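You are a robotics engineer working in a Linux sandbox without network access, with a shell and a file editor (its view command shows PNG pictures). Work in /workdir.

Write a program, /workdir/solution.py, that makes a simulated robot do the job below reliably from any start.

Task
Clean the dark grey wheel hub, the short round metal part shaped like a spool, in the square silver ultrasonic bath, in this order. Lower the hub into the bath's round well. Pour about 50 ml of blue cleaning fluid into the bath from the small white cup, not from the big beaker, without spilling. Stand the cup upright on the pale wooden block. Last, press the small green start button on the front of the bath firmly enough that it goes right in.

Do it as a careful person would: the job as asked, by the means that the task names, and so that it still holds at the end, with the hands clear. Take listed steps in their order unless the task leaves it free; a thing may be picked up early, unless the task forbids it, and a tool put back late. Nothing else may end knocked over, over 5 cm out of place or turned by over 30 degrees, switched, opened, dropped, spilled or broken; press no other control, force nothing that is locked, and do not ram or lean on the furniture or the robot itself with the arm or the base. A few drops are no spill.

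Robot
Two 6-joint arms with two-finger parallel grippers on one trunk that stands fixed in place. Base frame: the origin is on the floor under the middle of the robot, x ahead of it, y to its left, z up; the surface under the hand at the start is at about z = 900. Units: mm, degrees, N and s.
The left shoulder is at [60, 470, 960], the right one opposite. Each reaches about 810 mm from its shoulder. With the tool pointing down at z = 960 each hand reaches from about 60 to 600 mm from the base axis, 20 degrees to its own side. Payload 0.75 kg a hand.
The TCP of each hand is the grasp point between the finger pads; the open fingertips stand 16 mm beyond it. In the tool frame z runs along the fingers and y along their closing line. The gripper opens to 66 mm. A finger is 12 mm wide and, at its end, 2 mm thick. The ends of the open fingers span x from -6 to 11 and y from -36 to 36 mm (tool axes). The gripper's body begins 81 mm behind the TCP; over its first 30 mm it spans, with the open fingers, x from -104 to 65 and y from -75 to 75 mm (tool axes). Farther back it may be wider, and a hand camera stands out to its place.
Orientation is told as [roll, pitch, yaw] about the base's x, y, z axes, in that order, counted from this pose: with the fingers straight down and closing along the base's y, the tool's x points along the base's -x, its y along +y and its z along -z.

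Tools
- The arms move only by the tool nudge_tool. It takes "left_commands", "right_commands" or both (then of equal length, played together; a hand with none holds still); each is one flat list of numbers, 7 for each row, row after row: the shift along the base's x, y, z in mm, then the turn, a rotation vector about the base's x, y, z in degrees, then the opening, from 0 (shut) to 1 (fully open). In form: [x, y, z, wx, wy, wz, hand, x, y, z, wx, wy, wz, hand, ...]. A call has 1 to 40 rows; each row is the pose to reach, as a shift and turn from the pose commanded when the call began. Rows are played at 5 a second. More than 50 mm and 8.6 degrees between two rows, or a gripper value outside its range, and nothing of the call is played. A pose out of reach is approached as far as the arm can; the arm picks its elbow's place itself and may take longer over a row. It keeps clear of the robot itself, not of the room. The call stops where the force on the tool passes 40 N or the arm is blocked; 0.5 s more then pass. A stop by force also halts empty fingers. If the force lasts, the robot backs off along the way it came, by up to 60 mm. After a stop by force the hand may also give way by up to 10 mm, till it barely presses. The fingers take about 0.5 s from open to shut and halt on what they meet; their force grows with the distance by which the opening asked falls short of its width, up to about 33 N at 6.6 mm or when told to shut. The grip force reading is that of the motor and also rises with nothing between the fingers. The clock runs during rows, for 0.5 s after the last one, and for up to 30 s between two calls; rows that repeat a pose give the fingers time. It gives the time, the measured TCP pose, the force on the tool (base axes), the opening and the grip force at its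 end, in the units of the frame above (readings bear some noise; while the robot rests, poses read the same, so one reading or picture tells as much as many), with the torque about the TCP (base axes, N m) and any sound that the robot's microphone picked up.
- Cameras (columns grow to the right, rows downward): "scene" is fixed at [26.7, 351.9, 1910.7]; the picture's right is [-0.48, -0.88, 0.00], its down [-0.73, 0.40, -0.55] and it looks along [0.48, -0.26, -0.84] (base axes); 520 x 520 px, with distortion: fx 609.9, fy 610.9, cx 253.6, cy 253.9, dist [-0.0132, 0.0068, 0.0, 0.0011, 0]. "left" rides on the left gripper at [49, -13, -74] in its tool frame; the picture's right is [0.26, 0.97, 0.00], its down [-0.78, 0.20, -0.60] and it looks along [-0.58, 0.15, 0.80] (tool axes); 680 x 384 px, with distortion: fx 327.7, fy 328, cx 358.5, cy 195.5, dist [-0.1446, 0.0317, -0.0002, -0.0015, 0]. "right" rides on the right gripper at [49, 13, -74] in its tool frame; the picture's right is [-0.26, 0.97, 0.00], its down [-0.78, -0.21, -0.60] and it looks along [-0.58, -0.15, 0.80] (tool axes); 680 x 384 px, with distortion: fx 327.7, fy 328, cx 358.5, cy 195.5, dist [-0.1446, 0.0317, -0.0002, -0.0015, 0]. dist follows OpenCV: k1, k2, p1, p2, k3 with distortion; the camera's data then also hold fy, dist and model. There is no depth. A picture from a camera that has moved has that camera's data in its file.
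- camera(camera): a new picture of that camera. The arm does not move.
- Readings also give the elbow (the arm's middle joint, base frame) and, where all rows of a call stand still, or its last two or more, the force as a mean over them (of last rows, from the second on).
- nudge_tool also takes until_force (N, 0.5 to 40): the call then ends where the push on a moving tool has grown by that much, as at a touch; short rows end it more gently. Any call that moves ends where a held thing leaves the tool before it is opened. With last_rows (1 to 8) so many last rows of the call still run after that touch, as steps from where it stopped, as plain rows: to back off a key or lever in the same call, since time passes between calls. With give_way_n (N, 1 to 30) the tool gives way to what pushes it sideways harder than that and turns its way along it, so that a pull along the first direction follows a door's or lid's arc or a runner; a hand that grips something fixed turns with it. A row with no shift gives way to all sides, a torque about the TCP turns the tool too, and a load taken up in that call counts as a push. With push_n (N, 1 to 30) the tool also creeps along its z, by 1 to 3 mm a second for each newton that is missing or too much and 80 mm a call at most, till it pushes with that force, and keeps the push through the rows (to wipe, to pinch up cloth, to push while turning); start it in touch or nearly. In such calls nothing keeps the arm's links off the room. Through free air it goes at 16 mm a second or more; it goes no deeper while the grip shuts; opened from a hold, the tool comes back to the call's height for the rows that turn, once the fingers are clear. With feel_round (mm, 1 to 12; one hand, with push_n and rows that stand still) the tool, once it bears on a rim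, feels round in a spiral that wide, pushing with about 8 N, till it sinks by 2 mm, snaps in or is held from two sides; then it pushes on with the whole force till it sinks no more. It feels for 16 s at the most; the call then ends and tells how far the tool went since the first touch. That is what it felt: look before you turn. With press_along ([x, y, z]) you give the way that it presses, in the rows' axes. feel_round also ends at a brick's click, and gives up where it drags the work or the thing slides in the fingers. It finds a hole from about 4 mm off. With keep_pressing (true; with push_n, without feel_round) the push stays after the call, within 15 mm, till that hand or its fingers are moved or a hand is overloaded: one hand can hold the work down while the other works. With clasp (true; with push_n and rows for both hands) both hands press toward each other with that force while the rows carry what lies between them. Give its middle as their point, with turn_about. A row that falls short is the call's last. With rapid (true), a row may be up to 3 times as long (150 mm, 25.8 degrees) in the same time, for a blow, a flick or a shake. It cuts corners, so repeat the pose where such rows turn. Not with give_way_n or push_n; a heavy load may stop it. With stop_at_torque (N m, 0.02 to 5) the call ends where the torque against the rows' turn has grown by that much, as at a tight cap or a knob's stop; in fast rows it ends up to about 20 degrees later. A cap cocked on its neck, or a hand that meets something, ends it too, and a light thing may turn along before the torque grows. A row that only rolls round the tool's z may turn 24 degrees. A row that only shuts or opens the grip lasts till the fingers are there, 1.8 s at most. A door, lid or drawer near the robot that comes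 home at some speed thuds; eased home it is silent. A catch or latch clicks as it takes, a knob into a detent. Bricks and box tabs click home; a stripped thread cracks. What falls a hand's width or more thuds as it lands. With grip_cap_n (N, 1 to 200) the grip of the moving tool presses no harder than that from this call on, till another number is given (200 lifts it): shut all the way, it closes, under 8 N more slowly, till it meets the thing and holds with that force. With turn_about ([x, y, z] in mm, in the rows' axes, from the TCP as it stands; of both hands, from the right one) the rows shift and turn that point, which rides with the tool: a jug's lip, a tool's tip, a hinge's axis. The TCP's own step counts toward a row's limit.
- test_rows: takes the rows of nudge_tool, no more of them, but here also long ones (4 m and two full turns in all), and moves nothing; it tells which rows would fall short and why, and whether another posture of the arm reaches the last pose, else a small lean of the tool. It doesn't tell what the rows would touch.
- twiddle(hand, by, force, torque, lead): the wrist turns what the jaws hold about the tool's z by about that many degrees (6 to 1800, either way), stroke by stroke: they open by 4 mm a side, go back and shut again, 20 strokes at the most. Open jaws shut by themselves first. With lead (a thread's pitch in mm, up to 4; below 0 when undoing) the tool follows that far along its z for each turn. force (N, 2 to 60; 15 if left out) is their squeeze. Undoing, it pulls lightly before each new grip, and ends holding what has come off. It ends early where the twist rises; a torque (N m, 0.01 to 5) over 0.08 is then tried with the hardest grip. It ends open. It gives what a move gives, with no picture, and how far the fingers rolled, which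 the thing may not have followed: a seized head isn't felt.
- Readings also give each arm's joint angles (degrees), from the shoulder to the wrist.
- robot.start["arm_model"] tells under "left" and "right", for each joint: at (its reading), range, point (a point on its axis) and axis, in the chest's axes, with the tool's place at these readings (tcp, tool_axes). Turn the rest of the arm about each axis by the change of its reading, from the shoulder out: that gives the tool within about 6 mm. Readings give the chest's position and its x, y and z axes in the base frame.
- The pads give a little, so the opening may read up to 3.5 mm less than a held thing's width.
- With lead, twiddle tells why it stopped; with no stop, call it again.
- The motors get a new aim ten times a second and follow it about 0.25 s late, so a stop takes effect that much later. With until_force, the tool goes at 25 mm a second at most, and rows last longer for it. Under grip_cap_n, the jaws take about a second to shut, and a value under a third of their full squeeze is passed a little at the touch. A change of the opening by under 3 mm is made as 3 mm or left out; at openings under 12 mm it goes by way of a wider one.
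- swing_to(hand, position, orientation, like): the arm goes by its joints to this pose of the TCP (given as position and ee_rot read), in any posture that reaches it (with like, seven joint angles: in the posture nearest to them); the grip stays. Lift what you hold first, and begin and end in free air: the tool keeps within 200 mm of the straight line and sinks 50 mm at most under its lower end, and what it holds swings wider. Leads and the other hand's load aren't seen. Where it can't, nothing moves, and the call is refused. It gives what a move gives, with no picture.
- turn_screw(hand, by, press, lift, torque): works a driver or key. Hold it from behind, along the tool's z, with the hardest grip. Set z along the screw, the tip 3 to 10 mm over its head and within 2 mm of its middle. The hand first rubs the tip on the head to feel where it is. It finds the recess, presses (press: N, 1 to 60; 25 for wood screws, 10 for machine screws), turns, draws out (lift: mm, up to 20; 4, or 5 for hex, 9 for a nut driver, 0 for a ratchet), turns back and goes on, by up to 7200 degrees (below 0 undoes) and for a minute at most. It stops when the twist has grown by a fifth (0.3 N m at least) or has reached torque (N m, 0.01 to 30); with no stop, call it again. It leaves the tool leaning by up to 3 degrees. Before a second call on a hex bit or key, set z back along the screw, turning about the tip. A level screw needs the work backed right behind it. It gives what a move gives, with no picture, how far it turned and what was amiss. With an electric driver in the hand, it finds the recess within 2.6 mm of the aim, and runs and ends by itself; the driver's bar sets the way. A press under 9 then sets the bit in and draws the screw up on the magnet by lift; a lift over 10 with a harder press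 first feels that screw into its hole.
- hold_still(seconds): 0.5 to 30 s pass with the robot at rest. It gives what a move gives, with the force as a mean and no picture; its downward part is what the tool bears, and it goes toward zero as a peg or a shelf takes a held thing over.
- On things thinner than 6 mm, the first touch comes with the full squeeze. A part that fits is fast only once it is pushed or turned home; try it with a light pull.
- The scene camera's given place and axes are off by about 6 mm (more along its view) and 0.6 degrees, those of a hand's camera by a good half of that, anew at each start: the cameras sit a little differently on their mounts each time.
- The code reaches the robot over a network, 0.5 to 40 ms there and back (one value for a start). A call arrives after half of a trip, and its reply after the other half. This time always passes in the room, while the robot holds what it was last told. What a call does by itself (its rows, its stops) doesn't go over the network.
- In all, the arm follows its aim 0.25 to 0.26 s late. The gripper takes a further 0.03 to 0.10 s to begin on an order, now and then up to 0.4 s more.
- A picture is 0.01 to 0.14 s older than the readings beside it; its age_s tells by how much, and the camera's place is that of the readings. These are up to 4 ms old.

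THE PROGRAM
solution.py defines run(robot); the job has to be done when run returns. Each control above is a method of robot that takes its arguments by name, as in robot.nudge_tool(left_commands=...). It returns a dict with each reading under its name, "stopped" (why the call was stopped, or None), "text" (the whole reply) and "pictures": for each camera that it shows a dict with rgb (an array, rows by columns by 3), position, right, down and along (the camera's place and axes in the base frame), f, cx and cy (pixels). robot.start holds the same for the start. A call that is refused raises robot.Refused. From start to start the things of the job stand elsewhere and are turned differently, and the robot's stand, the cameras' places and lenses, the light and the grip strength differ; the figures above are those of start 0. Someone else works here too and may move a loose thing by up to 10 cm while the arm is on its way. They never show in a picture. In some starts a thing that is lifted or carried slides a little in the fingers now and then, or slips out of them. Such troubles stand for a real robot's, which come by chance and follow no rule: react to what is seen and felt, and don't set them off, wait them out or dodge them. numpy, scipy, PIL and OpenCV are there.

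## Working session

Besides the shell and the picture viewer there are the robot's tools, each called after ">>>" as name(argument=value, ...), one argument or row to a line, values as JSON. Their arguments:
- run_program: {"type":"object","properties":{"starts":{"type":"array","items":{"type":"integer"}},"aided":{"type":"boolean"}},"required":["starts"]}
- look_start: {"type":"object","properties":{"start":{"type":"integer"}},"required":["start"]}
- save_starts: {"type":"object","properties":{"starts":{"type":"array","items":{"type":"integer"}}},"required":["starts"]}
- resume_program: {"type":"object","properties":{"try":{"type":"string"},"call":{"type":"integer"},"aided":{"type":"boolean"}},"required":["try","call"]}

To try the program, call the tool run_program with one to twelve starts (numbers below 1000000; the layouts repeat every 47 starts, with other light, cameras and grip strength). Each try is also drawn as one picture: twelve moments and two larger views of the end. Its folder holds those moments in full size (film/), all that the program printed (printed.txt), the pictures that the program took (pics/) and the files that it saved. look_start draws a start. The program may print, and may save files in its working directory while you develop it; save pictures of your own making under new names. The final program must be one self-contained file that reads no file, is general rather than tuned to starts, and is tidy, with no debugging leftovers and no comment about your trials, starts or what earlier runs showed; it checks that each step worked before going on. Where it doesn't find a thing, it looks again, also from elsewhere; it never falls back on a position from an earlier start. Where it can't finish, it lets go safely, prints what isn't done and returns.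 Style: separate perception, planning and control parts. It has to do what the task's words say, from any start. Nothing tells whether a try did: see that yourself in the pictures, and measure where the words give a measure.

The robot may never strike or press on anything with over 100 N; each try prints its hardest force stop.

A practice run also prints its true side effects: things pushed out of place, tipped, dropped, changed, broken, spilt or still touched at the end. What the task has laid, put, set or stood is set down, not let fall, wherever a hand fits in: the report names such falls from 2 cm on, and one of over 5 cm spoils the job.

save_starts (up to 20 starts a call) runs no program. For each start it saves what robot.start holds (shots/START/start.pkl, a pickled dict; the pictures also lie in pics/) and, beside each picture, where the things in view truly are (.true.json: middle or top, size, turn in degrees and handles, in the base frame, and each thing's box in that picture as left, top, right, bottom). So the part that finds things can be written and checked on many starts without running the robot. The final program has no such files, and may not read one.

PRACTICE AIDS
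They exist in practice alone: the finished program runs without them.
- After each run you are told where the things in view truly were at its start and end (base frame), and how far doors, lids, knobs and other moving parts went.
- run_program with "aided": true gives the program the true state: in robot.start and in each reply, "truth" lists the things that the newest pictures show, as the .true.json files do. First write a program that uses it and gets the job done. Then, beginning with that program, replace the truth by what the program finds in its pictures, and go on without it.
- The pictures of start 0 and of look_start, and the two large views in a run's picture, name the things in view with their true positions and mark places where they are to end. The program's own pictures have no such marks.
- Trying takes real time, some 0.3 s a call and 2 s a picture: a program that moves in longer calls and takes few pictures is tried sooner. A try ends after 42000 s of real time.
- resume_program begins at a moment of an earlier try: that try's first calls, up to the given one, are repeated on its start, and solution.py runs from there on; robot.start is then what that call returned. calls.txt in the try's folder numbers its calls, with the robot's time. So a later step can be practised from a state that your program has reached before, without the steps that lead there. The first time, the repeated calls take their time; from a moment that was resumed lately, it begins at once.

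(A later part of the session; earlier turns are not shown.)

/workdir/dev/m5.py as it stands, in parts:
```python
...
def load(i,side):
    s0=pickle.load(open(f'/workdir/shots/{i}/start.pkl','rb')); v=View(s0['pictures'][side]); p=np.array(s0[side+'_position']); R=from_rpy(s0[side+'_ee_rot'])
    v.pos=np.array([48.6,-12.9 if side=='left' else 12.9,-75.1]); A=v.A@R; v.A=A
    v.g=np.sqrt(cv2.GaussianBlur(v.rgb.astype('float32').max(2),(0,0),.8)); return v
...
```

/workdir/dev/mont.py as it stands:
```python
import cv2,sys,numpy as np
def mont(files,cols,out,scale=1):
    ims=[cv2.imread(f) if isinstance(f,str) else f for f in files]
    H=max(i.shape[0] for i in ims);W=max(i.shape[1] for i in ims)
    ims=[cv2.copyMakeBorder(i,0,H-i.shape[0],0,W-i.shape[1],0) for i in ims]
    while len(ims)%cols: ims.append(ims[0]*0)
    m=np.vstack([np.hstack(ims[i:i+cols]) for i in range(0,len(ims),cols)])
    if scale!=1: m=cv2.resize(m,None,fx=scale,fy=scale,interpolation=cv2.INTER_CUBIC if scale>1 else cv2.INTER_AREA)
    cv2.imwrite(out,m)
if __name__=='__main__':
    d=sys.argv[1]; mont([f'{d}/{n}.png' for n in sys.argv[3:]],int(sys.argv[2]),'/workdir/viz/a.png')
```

```bash
cd /workdir; mkdir -p src; cat > src/a_head.py <<'E'
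"""Cleans the wheel hub in the ultrasonic bath.

The hub is lowered into the well, 50 ml are poured in from the cup, the cup is
stood on the wooden block and the start button is pressed.

Parts: geometry, perception (outline models fitted to pictures), planning
(kinematics, clearance, choice of hand poses), control (arm motion, the steps).
Units are mm, degrees, N, s and ml; everything is in the robot's base frame.
"""
import math
from dataclasses import dataclass, replace

import cv2
import numpy as np
from scipy.ndimage import map_coordinates
from scipy.optimize import least_squares
from scipy.spatial.transform import Rotation

# ----------------------------------------------------------------------------
# Geometry
# ----------------------------------------------------------------------------

BENCH_Z = 900.0
UP = np.array([0.0, 0.0, 1.0])
TOOL_DOWN = np.diag([-1.0, 1.0, -1.0])

HUB_RADIUS, HUB_SHOULDER_Z, HUB_TOP_Z, BEARING_RADIUS = 34.0, 45.0, 55.0, 16.0
CUP_FOOT_RADIUS, CUP_RIM_RADIUS, CUP_HEIGHT = 28.2, 34.0, 70.0
CUP_WALL, CUP_FLOOR = 1.5, 2.0
BEAKER_FOOT_RADIUS, BEAKER_RIM_RADIUS, BEAKER_HEIGHT = 43.0, 48.0, 130.0
BLOCK_HALF, BLOCK_HEIGHT = np.array([70.0, 45.0]), 34.0
BATH_HALF, BATH_HEIGHT, WELL_RADIUS, WELL_FLOOR_Z = 99.0, 140.0, 87.0, 55.0
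BUTTON, BUTTON_RADIUS = np.array([-111.0, -65.0, 35.0]), 10.0
DISPLAY_Y, DISPLAY_Z = (-7.0, 63.0), (21.0, 49.0)


def turn(vector):
    """The rotation matrix of a rotation vector in degrees."""
    return Rotation.from_rotvec(np.asarray(vector, float), degrees=True).as_matrix()


def turn_vector(matrix):
    return Rotation.from_matrix(matrix).as_rotvec(degrees=True)


def about_y(angle):
    c, s = math.cos(math.radians(angle)), math.sin(math.radians(angle))
    return np.array([[c, 0.0, s], [0.0, 1.0, 0.0], [-s, 0.0, c]])


def about_z(angle):
    c, s = math.cos(math.radians(angle)), math.sin(math.radians(angle))
    return np.array([[c, -s, 0.0], [s, c, 0.0], [0.0, 0.0, 1.0]])


def bearing_of(vector):
    """The angle of a vector's horizontal part against the base's x."""
    return math.degrees(math.atan2(vector[1], vector[0]))


def length(vector):
    return float(np.linalg.norm(vector))


def unit(vectors):
    vectors = np.asarray(vectors, float)
    return vectors / np.maximum(np.linalg.norm(vectors, axis=-1, keepdims=True), 1e-9)


def turn_between(start, end):
    """The least rotation that takes one direction to another."""
    axis = np.cross(start, end)
    return turn(unit(axis) * math.degrees(math.atan2(length(axis), np.dot(start, end))))


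@dataclass(frozen=True, eq=False)
class Pose:
    at: np.ndarray
    axes: np.ndarray

    def __matmul__(self, other):
        return Pose(self.place(other.at), self.axes @ other.axes)

    def inverse(self):
        return Pose(-self.axes.T @ self.at, self.axes.T)

    def place(self, points):
        """Points of this pose's own frame in the outer frame."""
        return np.asarray(points, float) @ self.axes.T + self.at

    def local(self, points):
        return (np.asarray(points, float) - self.at) @ self.axes

    def shifted(self, shift):
        return Pose(self.at + shift, self.axes)

    def nudged(self, six, pivot):
        """Shifted by six[:3] and turned by six[3:] about a point of its own frame."""
        axes = turn(six[3:]) @ self.axes
        return Pose(self.place(pivot) + six[:3] - axes @ pivot, axes)

    def upright(self):
        """The same pose with its lean taken out."""
        return Pose(self.at, turn_between(self.axes[:, 2], UP) @ self.axes)

    @property
    def lean(self):
        return math.degrees(math.acos(np.clip(self.axes[2, 2], -1, 1)))


def standing(x, y, z=BENCH_Z, yaw=0.0):
    return Pose(np.array([x, y, z], float), about_z(yaw))


E
cat > src/b_percep.py <<'E'
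# ----------------------------------------------------------------------------
# Perception: pictures
# ----------------------------------------------------------------------------

# Colour mixes (of log RGB) in which the inner side of an edge is the higher one.
BRIGHT, DARK, WOOD, GREEN, EITHER = range(5)
MIXES = np.array([[0.33, 0.34, 0.33], [-0.33, -0.34, -0.33], [1.3, 0.0, -0.8],
                  [-1.0, 2.0, -1.0], [0.33, 0.34, 0.33]], np.float32)
FAINT_EDGE = 0.02


class View:
    """A picture with its camera's model and a mask of what the fingers hide."""

    def __init__(self, picture):
        self.rgb = np.asarray(picture["rgb"], np.float32)
        self.log = np.log(cv2.GaussianBlur(self.rgb, (0, 0), 0.7) + 25.0)
        u, _, v = np.linalg.svd(np.array([picture[k] for k in ("right", "down", "along")], float).T)
        self.pose = Pose(np.array(picture["position"], float), u @ v)
        self.focal = np.array([picture["f"], picture.get("fy", picture["f"])], float)
        self.centre = np.array([picture["cx"], picture["cy"]], float)
        self.dist = [float(k) for k in picture.get("dist", [0.0] * 5)]
        self.free = np.zeros(self.rgb.shape[:2], np.uint8)
        self.free[3:-3, 3:-3] = 1

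    def project(self, points):
        seen = self.pose.local(points)
        depth = np.maximum(seen[..., 2], 1.0)
        x, y = np.clip(seen[..., 0] / depth, -3, 3), np.clip(seen[..., 1] / depth, -3, 3)
        k1, k2, p1, p2, k3 = self.dist
        r = x * x + y * y
        gain = 1 + r * (k1 + r * (k2 + r * k3))
        return np.stack([x * gain + 2 * p1 * x * y + p2 * (r + 2 * x * x),
                         y * gain + p1 * (r + 2 * y * y) + 2 * p2 * x * y], -1) * self.focal + self.centre

    def index(self, pixels):
        """Rows and columns; pixels off the picture go to its masked border."""
        rows, columns = self.free.shape
        return (np.clip(pixels[..., 1] + 0.5, 0, rows - 1).astype(int),
                np.clip(pixels[..., 0] + 0.5, 0, columns - 1).astype(int))

    def shows(self, pixels):
        return self.free[self.index(pixels)] > 0

    def hide(self, points):
        """Masks the convex hull of these points."""
        hull = cv2.convexHull(np.clip(self.project(points), -5000, 5000).astype(np.int32))
        cv2.fillConvexPoly(self.free, hull, 0)

    def scale(self, point):
        """Pixels per mm at this point."""
        return self.focal[0] / max(length(point - self.pose.at), 40.0)

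    def sample(self, pixels):
        """Log RGB at fractional pixels."""
        where = [pixels[..., 1], pixels[..., 0]]
        return np.stack([map_coordinates(self.log[..., k], where, order=1, mode="nearest")
                         for k in range(3)], -1)

    def edge_directions(self, mix, blur):
        """The gradient of a colour mix as complex numbers, of size 1 at clear edges."""
        tone = cv2.GaussianBlur(self.log @ MIXES[mix], (0, 0), blur)
        rows, columns = np.gradient(tone)
        gradient = (columns + 1j * rows) * math.hypot(blur, 1.0)
        return (gradient / np.hypot(np.abs(gradient), 2 * FAINT_EDGE) * self.free).astype(np.complex64)


# ----------------------------------------------------------------------------
# Perception: outlines
#
# An outline is an array with a row for each sample of a visible edge: the
# point, the edge's direction (inner side to the left, as seen) and the colour
# mix.  The functions take the camera's place in the thing's own frame, whose
# origin is the middle of its foot.
# ----------------------------------------------------------------------------

def ring(radius, z, mix, count=36):
    angles = (np.arange(count) + 0.5) * 2 * np.pi / count
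    c, s, one = np.cos(angles), np.sin(angles), np.ones(count)
    return np.c_[radius * c, radius * s, z * one, -s, c, 0 * one, mix * one]


def line(start, end, mix, count):
    start, end = np.array(start, float), np.array(end, float)
    shares = (np.arange(count)[:, None] + 1.0) / (count + 1)
    return np.c_[start + shares * (end - start), np.tile(unit(end - start), (count, 1)), np.full(count, mix)]


def reversed_edge(edge):
    return edge * [1, 1, 1, -1, -1, -1, 1]


def facing(edge, eye, taper=0.0):
    """Which samples of a ring lie on the side of a cone that faces the eye."""
    normals = np.c_[unit(edge[:, :2]), np.full(len(edge), -taper)]
    return ((eye - edge[:, :3]) * normals).sum(1) > 0


def cone_sides(foot_radius, foot_z, top_radius, top_z, eye, mix, count):
    """The two straight edges that a cone shows."""
    radius_at_eye = foot_radius + (top_radius - foot_radius) * (eye[2] - foot_z) / (top_z - foot_z)
    if radius_at_eye >= length(eye[:2]):
        return np.zeros((0, 7))
    half = math.degrees(math.acos(max(radius_at_eye / length(eye[:2]), -1.0)))
    right, left = (about_z(bearing_of(eye) + a)[:, 0] for a in (half, -half))
    return np.vstack([line(right * foot_radius + UP * foot_z, right * top_radius + UP * top_z, mix, count),
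                      line(left * top_radius + UP * top_z, left * foot_radius + UP * foot_z, mix, count)])


def passes_at(points, eye, z):
    """How far from the axis the sight lines of points cross a height; inf if they do not."""
    share = (z - points[:, 2]) / np.maximum(eye[2] - points[:, 2], 1e-6)
    radius = np.linalg.norm(points[:, :2] + share[:, None] * (eye[:2] - points[:, :2]), axis=1)
    return np.where((share > 1e-6) & (share < 1), radius, np.inf)


def hub_outline(eye):
    flange, under = ring(HUB_RADIUS, 42.0, EITHER, 48), ring(HUB_RADIUS, 38.0, EITHER)
    foot = ring(HUB_RADIUS, 4.0, EITHER)
    shoulder, seat = ring(22.0, HUB_SHOULDER_Z, EITHER, 24), ring(BEARING_RADIUS, HUB_SHOULDER_Z, EITHER, 20)
    outline = np.vstack([
        flange, under[facing(under, eye)], foot, shoulder[facing(shoulder, eye)], seat[facing(seat, eye)],
        cone_sides(21.0, 6.0, 21.0, 36.0, eye, EITHER, 5),
        ring(BEARING_RADIUS, HUB_TOP_Z, EITHER, 20), ring(13.3, HUB_TOP_Z, DARK, 24),
        ring(9.2, HUB_TOP_Z, BRIGHT, 14), ring(6.5, HUB_TOP_Z, DARK, 16)])
    for radius, z in ((21.0, 14), (21.0, 26), (HUB_RADIUS, 38), (HUB_RADIUS, 42), (22.0, HUB_SHOULDER_Z),
                      (BEARING_RADIUS, 50), (BEARING_RADIUS, HUB_TOP_Z)):
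        outline = outline[passes_at(outline, eye, z) > radius - 0.3]
    return outline


def vessel_outline(eye, foot_radius, rim_radius, height):
    taper = (rim_radius - foot_radius) / height
    rim, foot = ring(rim_radius, height, BRIGHT, 72), ring(foot_radius, 0.0, BRIGHT)
    near = facing(rim, eye, taper)
    rim[near, 6] = EITHER
    return np.vstack([rim[~near], rim[near][::2], foot[facing(foot, eye, taper)],
                      cone_sides(foot_radius, 0.0, rim_radius, height, eye, BRIGHT, 12)])


def cup_outline(eye):
    return vessel_outline(eye, CUP_FOOT_RADIUS, CUP_RIM_RADIUS, CUP_HEIGHT)


def beaker_outline(eye):
    return vessel_outline(eye, BEAKER_FOOT_RADIUS, BEAKER_RIM_RADIUS, BEAKER_HEIGHT)


def box_sides(half, eye):
    """For each side of a box, counter-clockwise from the -x side: its two foot corners and if it shows."""
    corners = np.array([[-1, 1, 0], [-1, -1, 0], [1, -1, 0], [1, 1, 0]]) * [half[0], half[1], 0.0]
    pairs = zip(corners, np.roll(corners, -1, 0))
    return [(a, b, np.dot(eye - a, np.cross(b - a, UP)) > 0) for a, b in pairs]


def block_outline(eye):
    sides, top, edges = box_sides(BLOCK_HALF, eye), UP * BLOCK_HEIGHT, []
    for k, (a, b, shows) in enumerate(sides):
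        count = int(length(b - a) / 7)
        edges.append(line(a + top, b + top, BRIGHT if shows else WOOD, count))
        if shows:
            edges.append(line(a, b, WOOD, count // 2))
        if shows != sides[k - 1][2]:
            edges.append(line(a + top, a, WOOD, 3) if shows else line(a, a + top, WOOD, 3))
    return np.vstack(edges)


def button_ring():
    flat = ring(BUTTON_RADIUS, 0.0, GREEN, 20)
    axes = np.array([[0.0, -1.0, 0.0], [0.0, 0.0, 1.0], [-1.0, 0.0, 0.0]])
    return np.c_[flat[:, :3] @ axes + BUTTON, flat[:, 3:6] @ axes, flat[:, 6]]


def bath_outline(eye):
    """The bath's front faces its own -x."""
    sides, top, edges = box_sides((BATH_HALF, BATH_HALF), eye), UP * BATH_HEIGHT, []
    above = eye[2] > BATH_HEIGHT + 10
    if above:
        edges.append(ring(WELL_RADIUS, BATH_HEIGHT, EITHER, 48))
    for k, (a, b, shows) in enumerate(sides):
        if shows or above:
            edges.append(line(a + top, b + top, DARK if k == 0 and shows and above else EITHER, 20 if k == 0 else 12))
        if shows:
            edges.append(line(a + 3 * UP, b + 3 * UP, BRIGHT if k == 0 else EITHER, 16 if k == 0 else 6))
        if shows or sides[k - 1][2]:
            edges.append(line(a, a + top, EITHER, 8))
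    if sides[0][2]:
        (right, left), (low, high) = DISPLAY_Y, DISPLAY_Z
        corners = [(-BATH_HALF - 1, y, z) for y, z in ((left, low), (right, low), (right, high), (left, high))]
        edges += [line(corners[k - 1], corners[k], GREEN, 8 if k % 2 else 4) for k in range(4)]
        edges.append(button_ring())
    return np.vstack(edges)


@dataclass(frozen=True)
class Shape:
    name: str
    outline: object
    height: float
    grain: float
    yaws: tuple = (0.0,)

    @property
    def pivot(self):
        return UP * self.height


HUB = Shape("hub", hub_outline, HUB_TOP_Z, 3.0)
CUP = Shape("cup", cup_outline, CUP_HEIGHT, 5.0)
BEAKER = Shape("beaker", beaker_outline, BEAKER_HEIGHT, 7.0)
BLOCK = Shape("block", block_outline, BLOCK_HEIGHT, 9.0, tuple(range(0, 180, 10)))
BATH = Shape("bath", bath_outline, BATH_HEIGHT, 9.0, tuple(range(-48, 49, 6)))


# ----------------------------------------------------------------------------
# Perception: finding and fitting
# ----------------------------------------------------------------------------

@dataclass(frozen=True)
class Sighting:
    pose: Pose
    support: float  # share of the outline in view that has an edge under it
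    in_view: float  # share of the outline that the picture can show

    @property
    def evidence(self):
        return self.support * math.sqrt(self.in_view)


def trace(view, pose, outline):
    """The outline's pixels and its inward normals there."""
    pixels = view.project(pose.place(outline[:, :3]))
    along = unit(view.project(pose.place(outline[:, :3] + 0.1 * outline[:, 3:6])) - pixels)
    return pixels, np.c_[along[:, 1], -along[:, 0]]


def nearest_edges(view, pixels, normals, mixes, reach):
    """Along each normal, the offset in pixels and the strength of the likeliest edge."""
    steps = np.arange(-math.ceil(reach) - 1, math.ceil(reach) + 1.1, 0.5)
    places = pixels[:, None] + steps[None, :, None] * normals[:, None]
    tones = (view.sample(places) * MIXES[mixes][:, None]).sum(2)
    slopes = (tones[:, 4:] - tones[:, :-4]) / 2
    slopes[mixes == EITHER] = np.abs(slopes[mixes == EITHER])
    steps = steps[2:-2]
    peaks = np.zeros_like(slopes, bool)
    peaks[:, 1:-1] = (slopes[:, 1:-1] >= slopes[:, :-2]) & (slopes[:, 1:-1] > slopes[:, 2:])
    peaks &= view.shows(places[:, 2:-2])
    merit = np.sqrt(np.maximum(slopes, 0)) * peaks * np.exp(-(steps / reach) ** 2)
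    best, rows = np.clip(merit.argmax(1), 1, len(steps) - 2), np.arange(len(pixels))
    before, at, after = (slopes[rows, best + k] for k in (-1, 0, 1))
    fraction = np.clip(0.5 * (after - before) / np.maximum(2 * at - before - after, 1e-6), -0.5, 0.5)
    return steps[best] + 0.5 * fraction, np.where(merit.max(1) > 0, at, 0.0)


def fit(view, outline_of, pivot, guess, spread, reach):
    """Moves a pose till its outline lies on the picture's edges.

    spread is how far the guess may be off in each of its six freedoms (mm and
    degrees), reach how far from the outline edges are looked for at first (pixels).
    """
    six, spread = np.zeros(6), np.array(spread, float)
    for span in [max(reach * 0.7 ** k, 2.0) for k in range(8)]:
        pose = guess.nudged(six, pivot)
        outline = outline_of(pose.local(view.pose.at))
        pixels, normals = trace(view, pose, outline)
        shown = view.shows(pixels)
        if shown.sum() < 12:
            return Sighting(pose, 0.0, 0.0)
        outline, pixels, normals = outline[shown], pixels[shown], normals[shown]
        offsets, strengths = nearest_edges(view, pixels, normals, outline[:, 6].astype(int), span)
        slopes = np.stack([((view.project(guess.nudged(six + 0.05 * step, pivot).place(outline[:, :3])) - pixels)
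                            * normals).sum(1) / 0.05 for step in np.eye(6)], 1)
        trust, change = np.clip(strengths / FAINT_EDGE - 0.5, 0, 1.5), np.zeros(6)
        for width in (span, span / 2, span / 3, span / 3):
            weights = 0.3 * trust / (1 + ((offsets - slopes @ change) / width) ** 2) ** 2
            change = np.linalg.solve((slopes.T * weights) @ slopes + np.diag(spread ** -2),
                                     (slopes.T * weights) @ offsets - six * spread ** -2)
        six += change
    hits = (np.abs(offsets - slopes @ change) < 1.0) * np.clip(strengths / FAINT_EDGE - 0.5, 0, 1)
    return Sighting(guess.nudged(six, pivot), float(hits.mean()), float(shown.mean()))


def candidates(view, shape, low, high, heights, yaws, count):
    """The upright poses in a rectangle whose outlines best follow the picture's edges."""
    blur = max(0.4 * shape.grain * view.scale(np.r_[(low + high) / 2, heights[0] + shape.height]), 0.5)
    fields = {}
    tile = int(100 / shape.grain)
    xs, ys = (np.arange(a, b + 1, shape.grain) for a, b in zip(low, high))
    scores = np.zeros((len(heights), len(yaws), len(xs), len(ys)), np.float32)
    for h, w, i, j in np.ndindex(len(heights), len(yaws), -(-len(xs) // tile), -(-len(ys) // tile)):
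        part = (slice(i * tile, (i + 1) * tile), slice(j * tile, (j + 1) * tile))
        grid = np.stack(np.meshgrid(xs[part[0]], ys[part[1]], [heights[h]], indexing="ij"), -1)[:, :, 0]
        middle = standing(*grid.mean((0, 1)), yaws[w])
        outline = shape.outline(middle.local(view.pose.at))[::2]
        normals = trace(view, middle, outline)[1] @ [1, -1j]
        rows, columns = view.index(view.project(grid[:, :, None] + outline[:, :3] @ middle.axes.T))
        for mix in np.unique(outline[:, 6]).astype(int):
            if mix not in fields:
                fields[mix] = view.edge_directions(mix, blur)
            chosen = outline[:, 6] == mix
            agreement = fields[mix][rows[..., chosen], columns[..., chosen]] * normals[chosen]
            merit = (agreement ** 2).real if mix == EITHER else agreement.real
            scores[h, w, part[0], part[1]] += merit.sum(2) / len(outline)
    poses = []
    for _ in range(count):
        h, w, i, j = np.unravel_index(scores.argmax(), scores.shape)
        poses.append(standing(xs[i], ys[j], heights[h], yaws[w]))
        scores[:, :, max(i - 2, 0):i + 3, max(j - 2, 0):j + 3] = -1
    return poses


SCENE_SPREAD = (50, 50, 1.5, 0.3, 0.3, 20)
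HAND_SPREAD = (50, 50, 12, 3, 3, 20)


def search(view, shape, low, high, heights, spread, yaws=None):
    """The best sighting of a thing that stands in a rectangle at one of these heights."""
    guesses = candidates(view, shape, np.array(low, float), np.array(high, float), heights, yaws or shape.yaws, 4)
    sightings = [fit(view, shape.outline, shape.pivot, guess, spread,
                     1.5 + 1.2 * shape.grain * view.scale(guess.place(shape.pivot))) for guess in guesses]
    return max(sightings, key=lambda sighting: sighting.evidence)


E
cat > dev/t_scene.py <<'E'
import sys,json,pickle,time
exec(open('/workdir/src/a_head.py').read()+open('/workdir/src/b_percep.py').read())
np.set_printoptions(linewidth=200,suppress=True)
N={'hub':'wheel hub with a proud bearing','cup':'degreaser cup','beaker':'beaker of cleaning fluid','block':'pine offcut','bath':'ultrasonic bath'}
reg={'hub':((180,-120),(560,420)),'cup':((180,-150),(640,420)),'beaker':((250,130),(640,620)),'block':((180,-330),(640,220)),'bath':((470,-60),(820,420))}
for i in map(int,sys.argv[1:]):
    s0=pickle.load(open(f'/workdir/shots/{i}/start.pkl','rb')); v=View(s0['pictures']['scene'])
    T={t['name']:t for c in('scene','left') for t in json.load(open(f'/workdir/shots/{i}/pics/000_{c}.true.json'))['things']}
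    o=f'{i:2d}'; t0=time.time()
    for sh in (HUB,CUP,BEAKER,BLOCK,BATH):
        s=search(v,sh,*reg[sh.name],[BENCH_Z],SCENE_SPREAD); t=T[N[sh.name]]; e=s.pose.at[:2]-t['centre'][:2]
        y='' if len(sh.yaws)==1 else ' y%3d'%((bearing_of(s.pose.axes[:,0])-t['yaw']-(90 if sh is BATH else 0)+90)%180-90)
        o+=' | %s %4d %4d%s %.2f%s'%(sh.name[:3],e[0],e[1],y,s.support,'*' if length(e)>30 else ' ')
    print(o,'%.1fs'%(time.time()-t0))
E
python3 dev/t_scene.py $(seq 0 39)
```

```text
 0 | hub    4   15 0.70  | cup    4   16 0.82  | bea    4   12 0.60  | blo    6   18 y  0 0.83  | bat    2   15 y  0 0.76  1.5s
 1 | hub   -5    0 0.68  | cup   -4    1 0.81  | bea   -5    0 0.72  | blo   -4    2 y  0 0.98  | bat   -7    2 y  0 0.74  1.4s
 2 | hub  -30   24 0.64* | cup  -35   27 0.85* | bea   76 -121 0.37* | blo  -29   28 y  0 0.84* | bat  -35   23 y  0 0.53* 1.4s
 3 | hub    6    0 0.70  | cup    9   -1 0.76  | bea  104  -55 0.38* | blo   10   -3 y  0 0.85  | bat    7    2 y  0 0.77  1.3s
 4 | hub   19   -9 0.74  | cup   26  -16 0.79* | bea  198 -177 0.45* | blo   23  -17 y  0 0.54  | bat   24   -7 y  0 0.58  1.5s
 5 | hub    8   -5 0.75  | cup    9   -9 0.73  | bea   68 -118 0.35* | blo    7   -8 y  0 0.63  | bat    8   -6 y  0 0.68  1.4s
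 6 | hub   -1   -2 0.72  | cup   -1   -2 0.81  | bea    0   -3 0.80  | blo   -2   -2 y  0 0.98  | bat   -3   -1 y  0 0.87  1.3s
 7 | hub   -4   13 0.71  | cup   -2   13 0.82  | bea   89 -119 0.39* | blo   -5   16 y  0 0.98  | bat   -5   13 y  0 0.73  1.6s
 8 | hub   -7   11 0.65  | cup   -8   10 0.81  | bea  163 -102 0.41* | blo   -9   14 y -1 0.90  | bat   -8    7 y  0 0.56  1.5s
 9 | hub  -14    0 0.75  | cup  -14    0 0.77  | bea  182 -171 0.43* | blo  -12    0 y  0 0.91  | bat  -17    2 y  0 0.81  1.4s
10 | hub    5    7 0.72  | cup    8    5 0.90  | bea  181 -155 0.41* | blo    6    5 y -1 0.95  | bat    8    6 y  0 0.74  1.5s
11 | hub   -2   -2 0.77  | cup   -1   -4 0.78  | bea  110 -188 0.30* | blo   -2   -4 y  0 0.68  | bat   -1   -2 y  0 0.65  1.5s
12 | hub   14    6 0.72  | cup   18    4 0.89  | bea  171 -131 0.35* | blo   14    4 y  0 0.49  | bat   18    8 y  1 0.67  1.6s
13 | hub  -10   -4 0.64  | cup   -8   -5 0.88  | bea  124 -230 0.39* | blo   -8   -5 y  0 0.90  | bat  -11   -3 y  0 0.74  1.5s
14 | hub    0    6 0.72  | cup    0    9 0.77  | bea    1   10 0.79  | blo    1    8 y  0 0.47  | bat    0    5 y  0 0.81  1.4s
15 | hub   11    0 0.69  | cup   19   -4 0.89  | bea   25    1 0.78  | blo   10   -5 y -1 0.63  | bat   22   -5 y -1 0.79  1.4s
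16 | hub  -22    9 0.64  | cup  -22   10 0.81  | bea  -23    6 0.81  | blo  -26   14 y  0 1.00  | bat  -32   10 y  0 0.78* 1.4s
17 | hub   -6    0 0.67  | cup   -8    0 0.77  | bea   -5    1 0.81  | blo   -6    0 y  0 0.84  | bat  -11   -6 y  0 0.67  1.3s
18 | hub   -4    1 0.67  | cup   -1    1 0.81  | bea   -2    2 0.79  | blo   -2    1 y  0 0.95  | bat   -4    2 y  0 0.84  1.4s
19 | hub    2    8 0.73  | cup    3    7 0.76  | bea  110  -63 0.35* | blo    1    9 y  0 0.87  | bat    0    7 y  0 0.77  1.5s
20 | hub    6   -2 0.70  | cup    8   -4 0.73  | bea  221  -81 0.41* | blo    9   -4 y  1 0.55  | bat    7    0 y  0 0.65  1.4s
21 | hub   12   -8 0.71  | cup   17   -9 0.70  | bea  171 -231 0.52* | blo -152 -128 y 82 0.58* | bat   17    0 y  2 0.53  1.5s
22 | hub   -9    1 0.77  | cup  -10    0 0.78  | bea  110 -254 0.37* | blo   -9    3 y  0 0.84  | bat  -11    0 y  0 0.66  1.5s
23 | hub   13  -13 0.74  | cup   17  -18 0.84  | bea  210 -154 0.34* | blo   13  -21 y  0 0.59  | bat   16  -12 y  0 0.58  1.5s
24 | hub   -4   -7 0.59  | cup   -5   -5 0.75  | bea   -5  -11 0.87  | blo   -2   -1 y  0 0.59  | bat   -9  -10 y  0 0.64  1.5s
25 | hub   -2   -7 0.75  | cup    0   -9 0.88  | bea    0   -6 0.75  | blo   -1  -10 y  0 0.78  | bat   -1   -5 y  0 0.69  1.5s
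26 | hub   -3    6 0.75  | cup   -2    4 0.78  | bea   -1    3 0.47  | blo   -4    5 y  0 0.73  | bat   -2    5 y  0 0.82  1.4s
27 | hub   -2    0 0.73  | cup   -1    0 0.73  | bea   89 -144 0.28* | blo -118  -41 y-32 0.74* | bat   -1    2 y  0 0.72  1.5s
28 | hub    2    6 0.68  | cup    4    6 0.76  | bea  133 -237 0.44* | blo    5    5 y  0 0.80  | bat    3   10 y  0 0.58  1.4s
29 | hub  -11    5 0.69  | cup   -9    7 0.87  | bea  -13    3 0.51  | blo   -4    6 y  1 0.79  | bat  -23    6 y -2 0.48  1.5s
30 | hub    4    2 0.69  | cup    5    2 0.65  | bea    7    3 0.52  | blo    4    0 y  0 0.85  | bat    7    2 y  0 0.53  1.6s
31 | hub   -4    0 0.71  | cup   -2   -3 0.73  | bea    1   -3 0.42  | blo   -4   -4 y -1 0.63  | bat   -2   -3 y  0 0.69  1.5s
32 | hub   13    7 0.77  | cup   15    3 0.82  | bea  103 -242 0.37* | blo   14    4 y  0 0.87  | bat   16    5 y  0 0.70  1.5s
33 | hub   -8    0 0.65  | cup   -6    3 0.76  | bea   -6    4 0.81  | blo   -6    2 y  0 0.85  | bat   -6    1 y  1 0.72  1.5s
34 | hub    0    2 0.74  | cup    2    0 0.86  | bea    0    1 0.43  | blo    2   -2 y  0 0.63  | bat    1    2 y  0 0.61  1.5s
35 | hub  -10   -6 0.39  | cup  -10   -8 0.70  | bea -163   68 0.30* | blo  -11   -8 y  0 0.66  | bat  -11   -4 y  0 0.80  1.4s
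36 | hub    3  -20 0.68  | cup    5  -23 0.85  | bea -265 -160 0.37* | blo    4  -25 y  0 0.71  | bat    3  -23 y  0 0.82  1.5s
37 | hub   -1   -6 0.68  | cup    1  -11 0.79  | bea    4   -9 0.68  | blo   -2  -10 y -1 0.59  | bat    3  -10 y  0 0.65  1.5s
38 | hub    1   -2 0.75  | cup    1   -3 0.81  | bea    1   -3 0.61  | blo    0   -2 y  0 0.98  | bat    0   -3 y  0 0.81  1.5s
39 | hub    3    8 0.66  | cup    3    9 0.79  | bea    1    4 0.46  | blo    1   12 y  0 0.91  | bat    0    7 y  0 0.63  1.4s
```

```bash
cd /workdir; cat > dev/dbg.py <<'E'
import sys,json,pickle,time
sys.path.insert(0,'/workdir/dev')
from mont import mont
exec(open('/workdir/src/a_head.py').read()+open('/workdir/src/b_percep.py').read())
np.set_printoptions(linewidth=200,suppress=True)
N={'hub':'wheel hub with a proud bearing','cup':'degreaser cup','beaker':'beaker of cleaning fluid','block':'pine offcut','bath':'ultrasonic bath'}
def draw(v,outline_of,pose,size=380,crop=True,gamma=1):
    o=outline_of(pose.local(v.pose.at)); px,n=trace(v,pose,o); off,st=nearest_edges(v,px,n,o[:,6].astype(int),2); ok=(abs(off)<1)&(st>FAINT_EDGE); sh=v.shows(px)
    im=(255*(v.rgb[...,::-1]/255)**gamma).astype('uint8')
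    if crop and sh.any():
        c=(px[sh].max(0)+px[sh].min(0))/2; h=(px[sh].max(0)-px[sh].min(0)).max()*.65; s=size/2/h; M=np.array([[s,0,size/2-s*c[0]],[0,s,size/2-s*c[1]]])
        im=cv2.warpAffine(im,M,(size,size),flags=cv2.INTER_CUBIC); px=px@M[:,:2].T+M[:,2]
    im=im.copy()
    for p,k,s in zip(px,ok,sh): cv2.circle(im,(int(p[0]*16),int(p[1]*16)),20,(255,128,0) if not s else (0,255,0) if k else (0,0,255),-1,cv2.LINE_AA,4)
    return im
E
cat > dev/t2.py <<'E'
exec(open('/workdir/dev/dbg.py').read())
out=[]
for i,sh in ((21,BLOCK),(27,BLOCK),(12,BLOCK),(35,HUB),(21,BATH),(4,BATH),(30,CUP),(0,HUB)):
    s0=pickle.load(open(f'/workdir/shots/{i}/start.pkl','rb')); v=View(s0['pictures']['scene'])
    T={t['name']:t for c in('scene','left') for t in json.load(open(f'/workdir/shots/{i}/pics/000_{c}.true.json'))['things']}
    c=np.array(T[N[sh.name]]['centre'][:2]); s=search(v,sh,c-30,c+30,[900.],SCENE_SPREAD); print(s.support); out.append(draw(v,sh.outline,s.pose,330))
mont(out,4,'/workdir/viz/a.png')
E
python3 dev/t2.py
```

```text
0.569767415523529
0.6279069781303406
0.4767441749572754
0.386198490858078
0.5330557823181152
0.5843964219093323
0.6458333134651184
0.7273712754249573
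```

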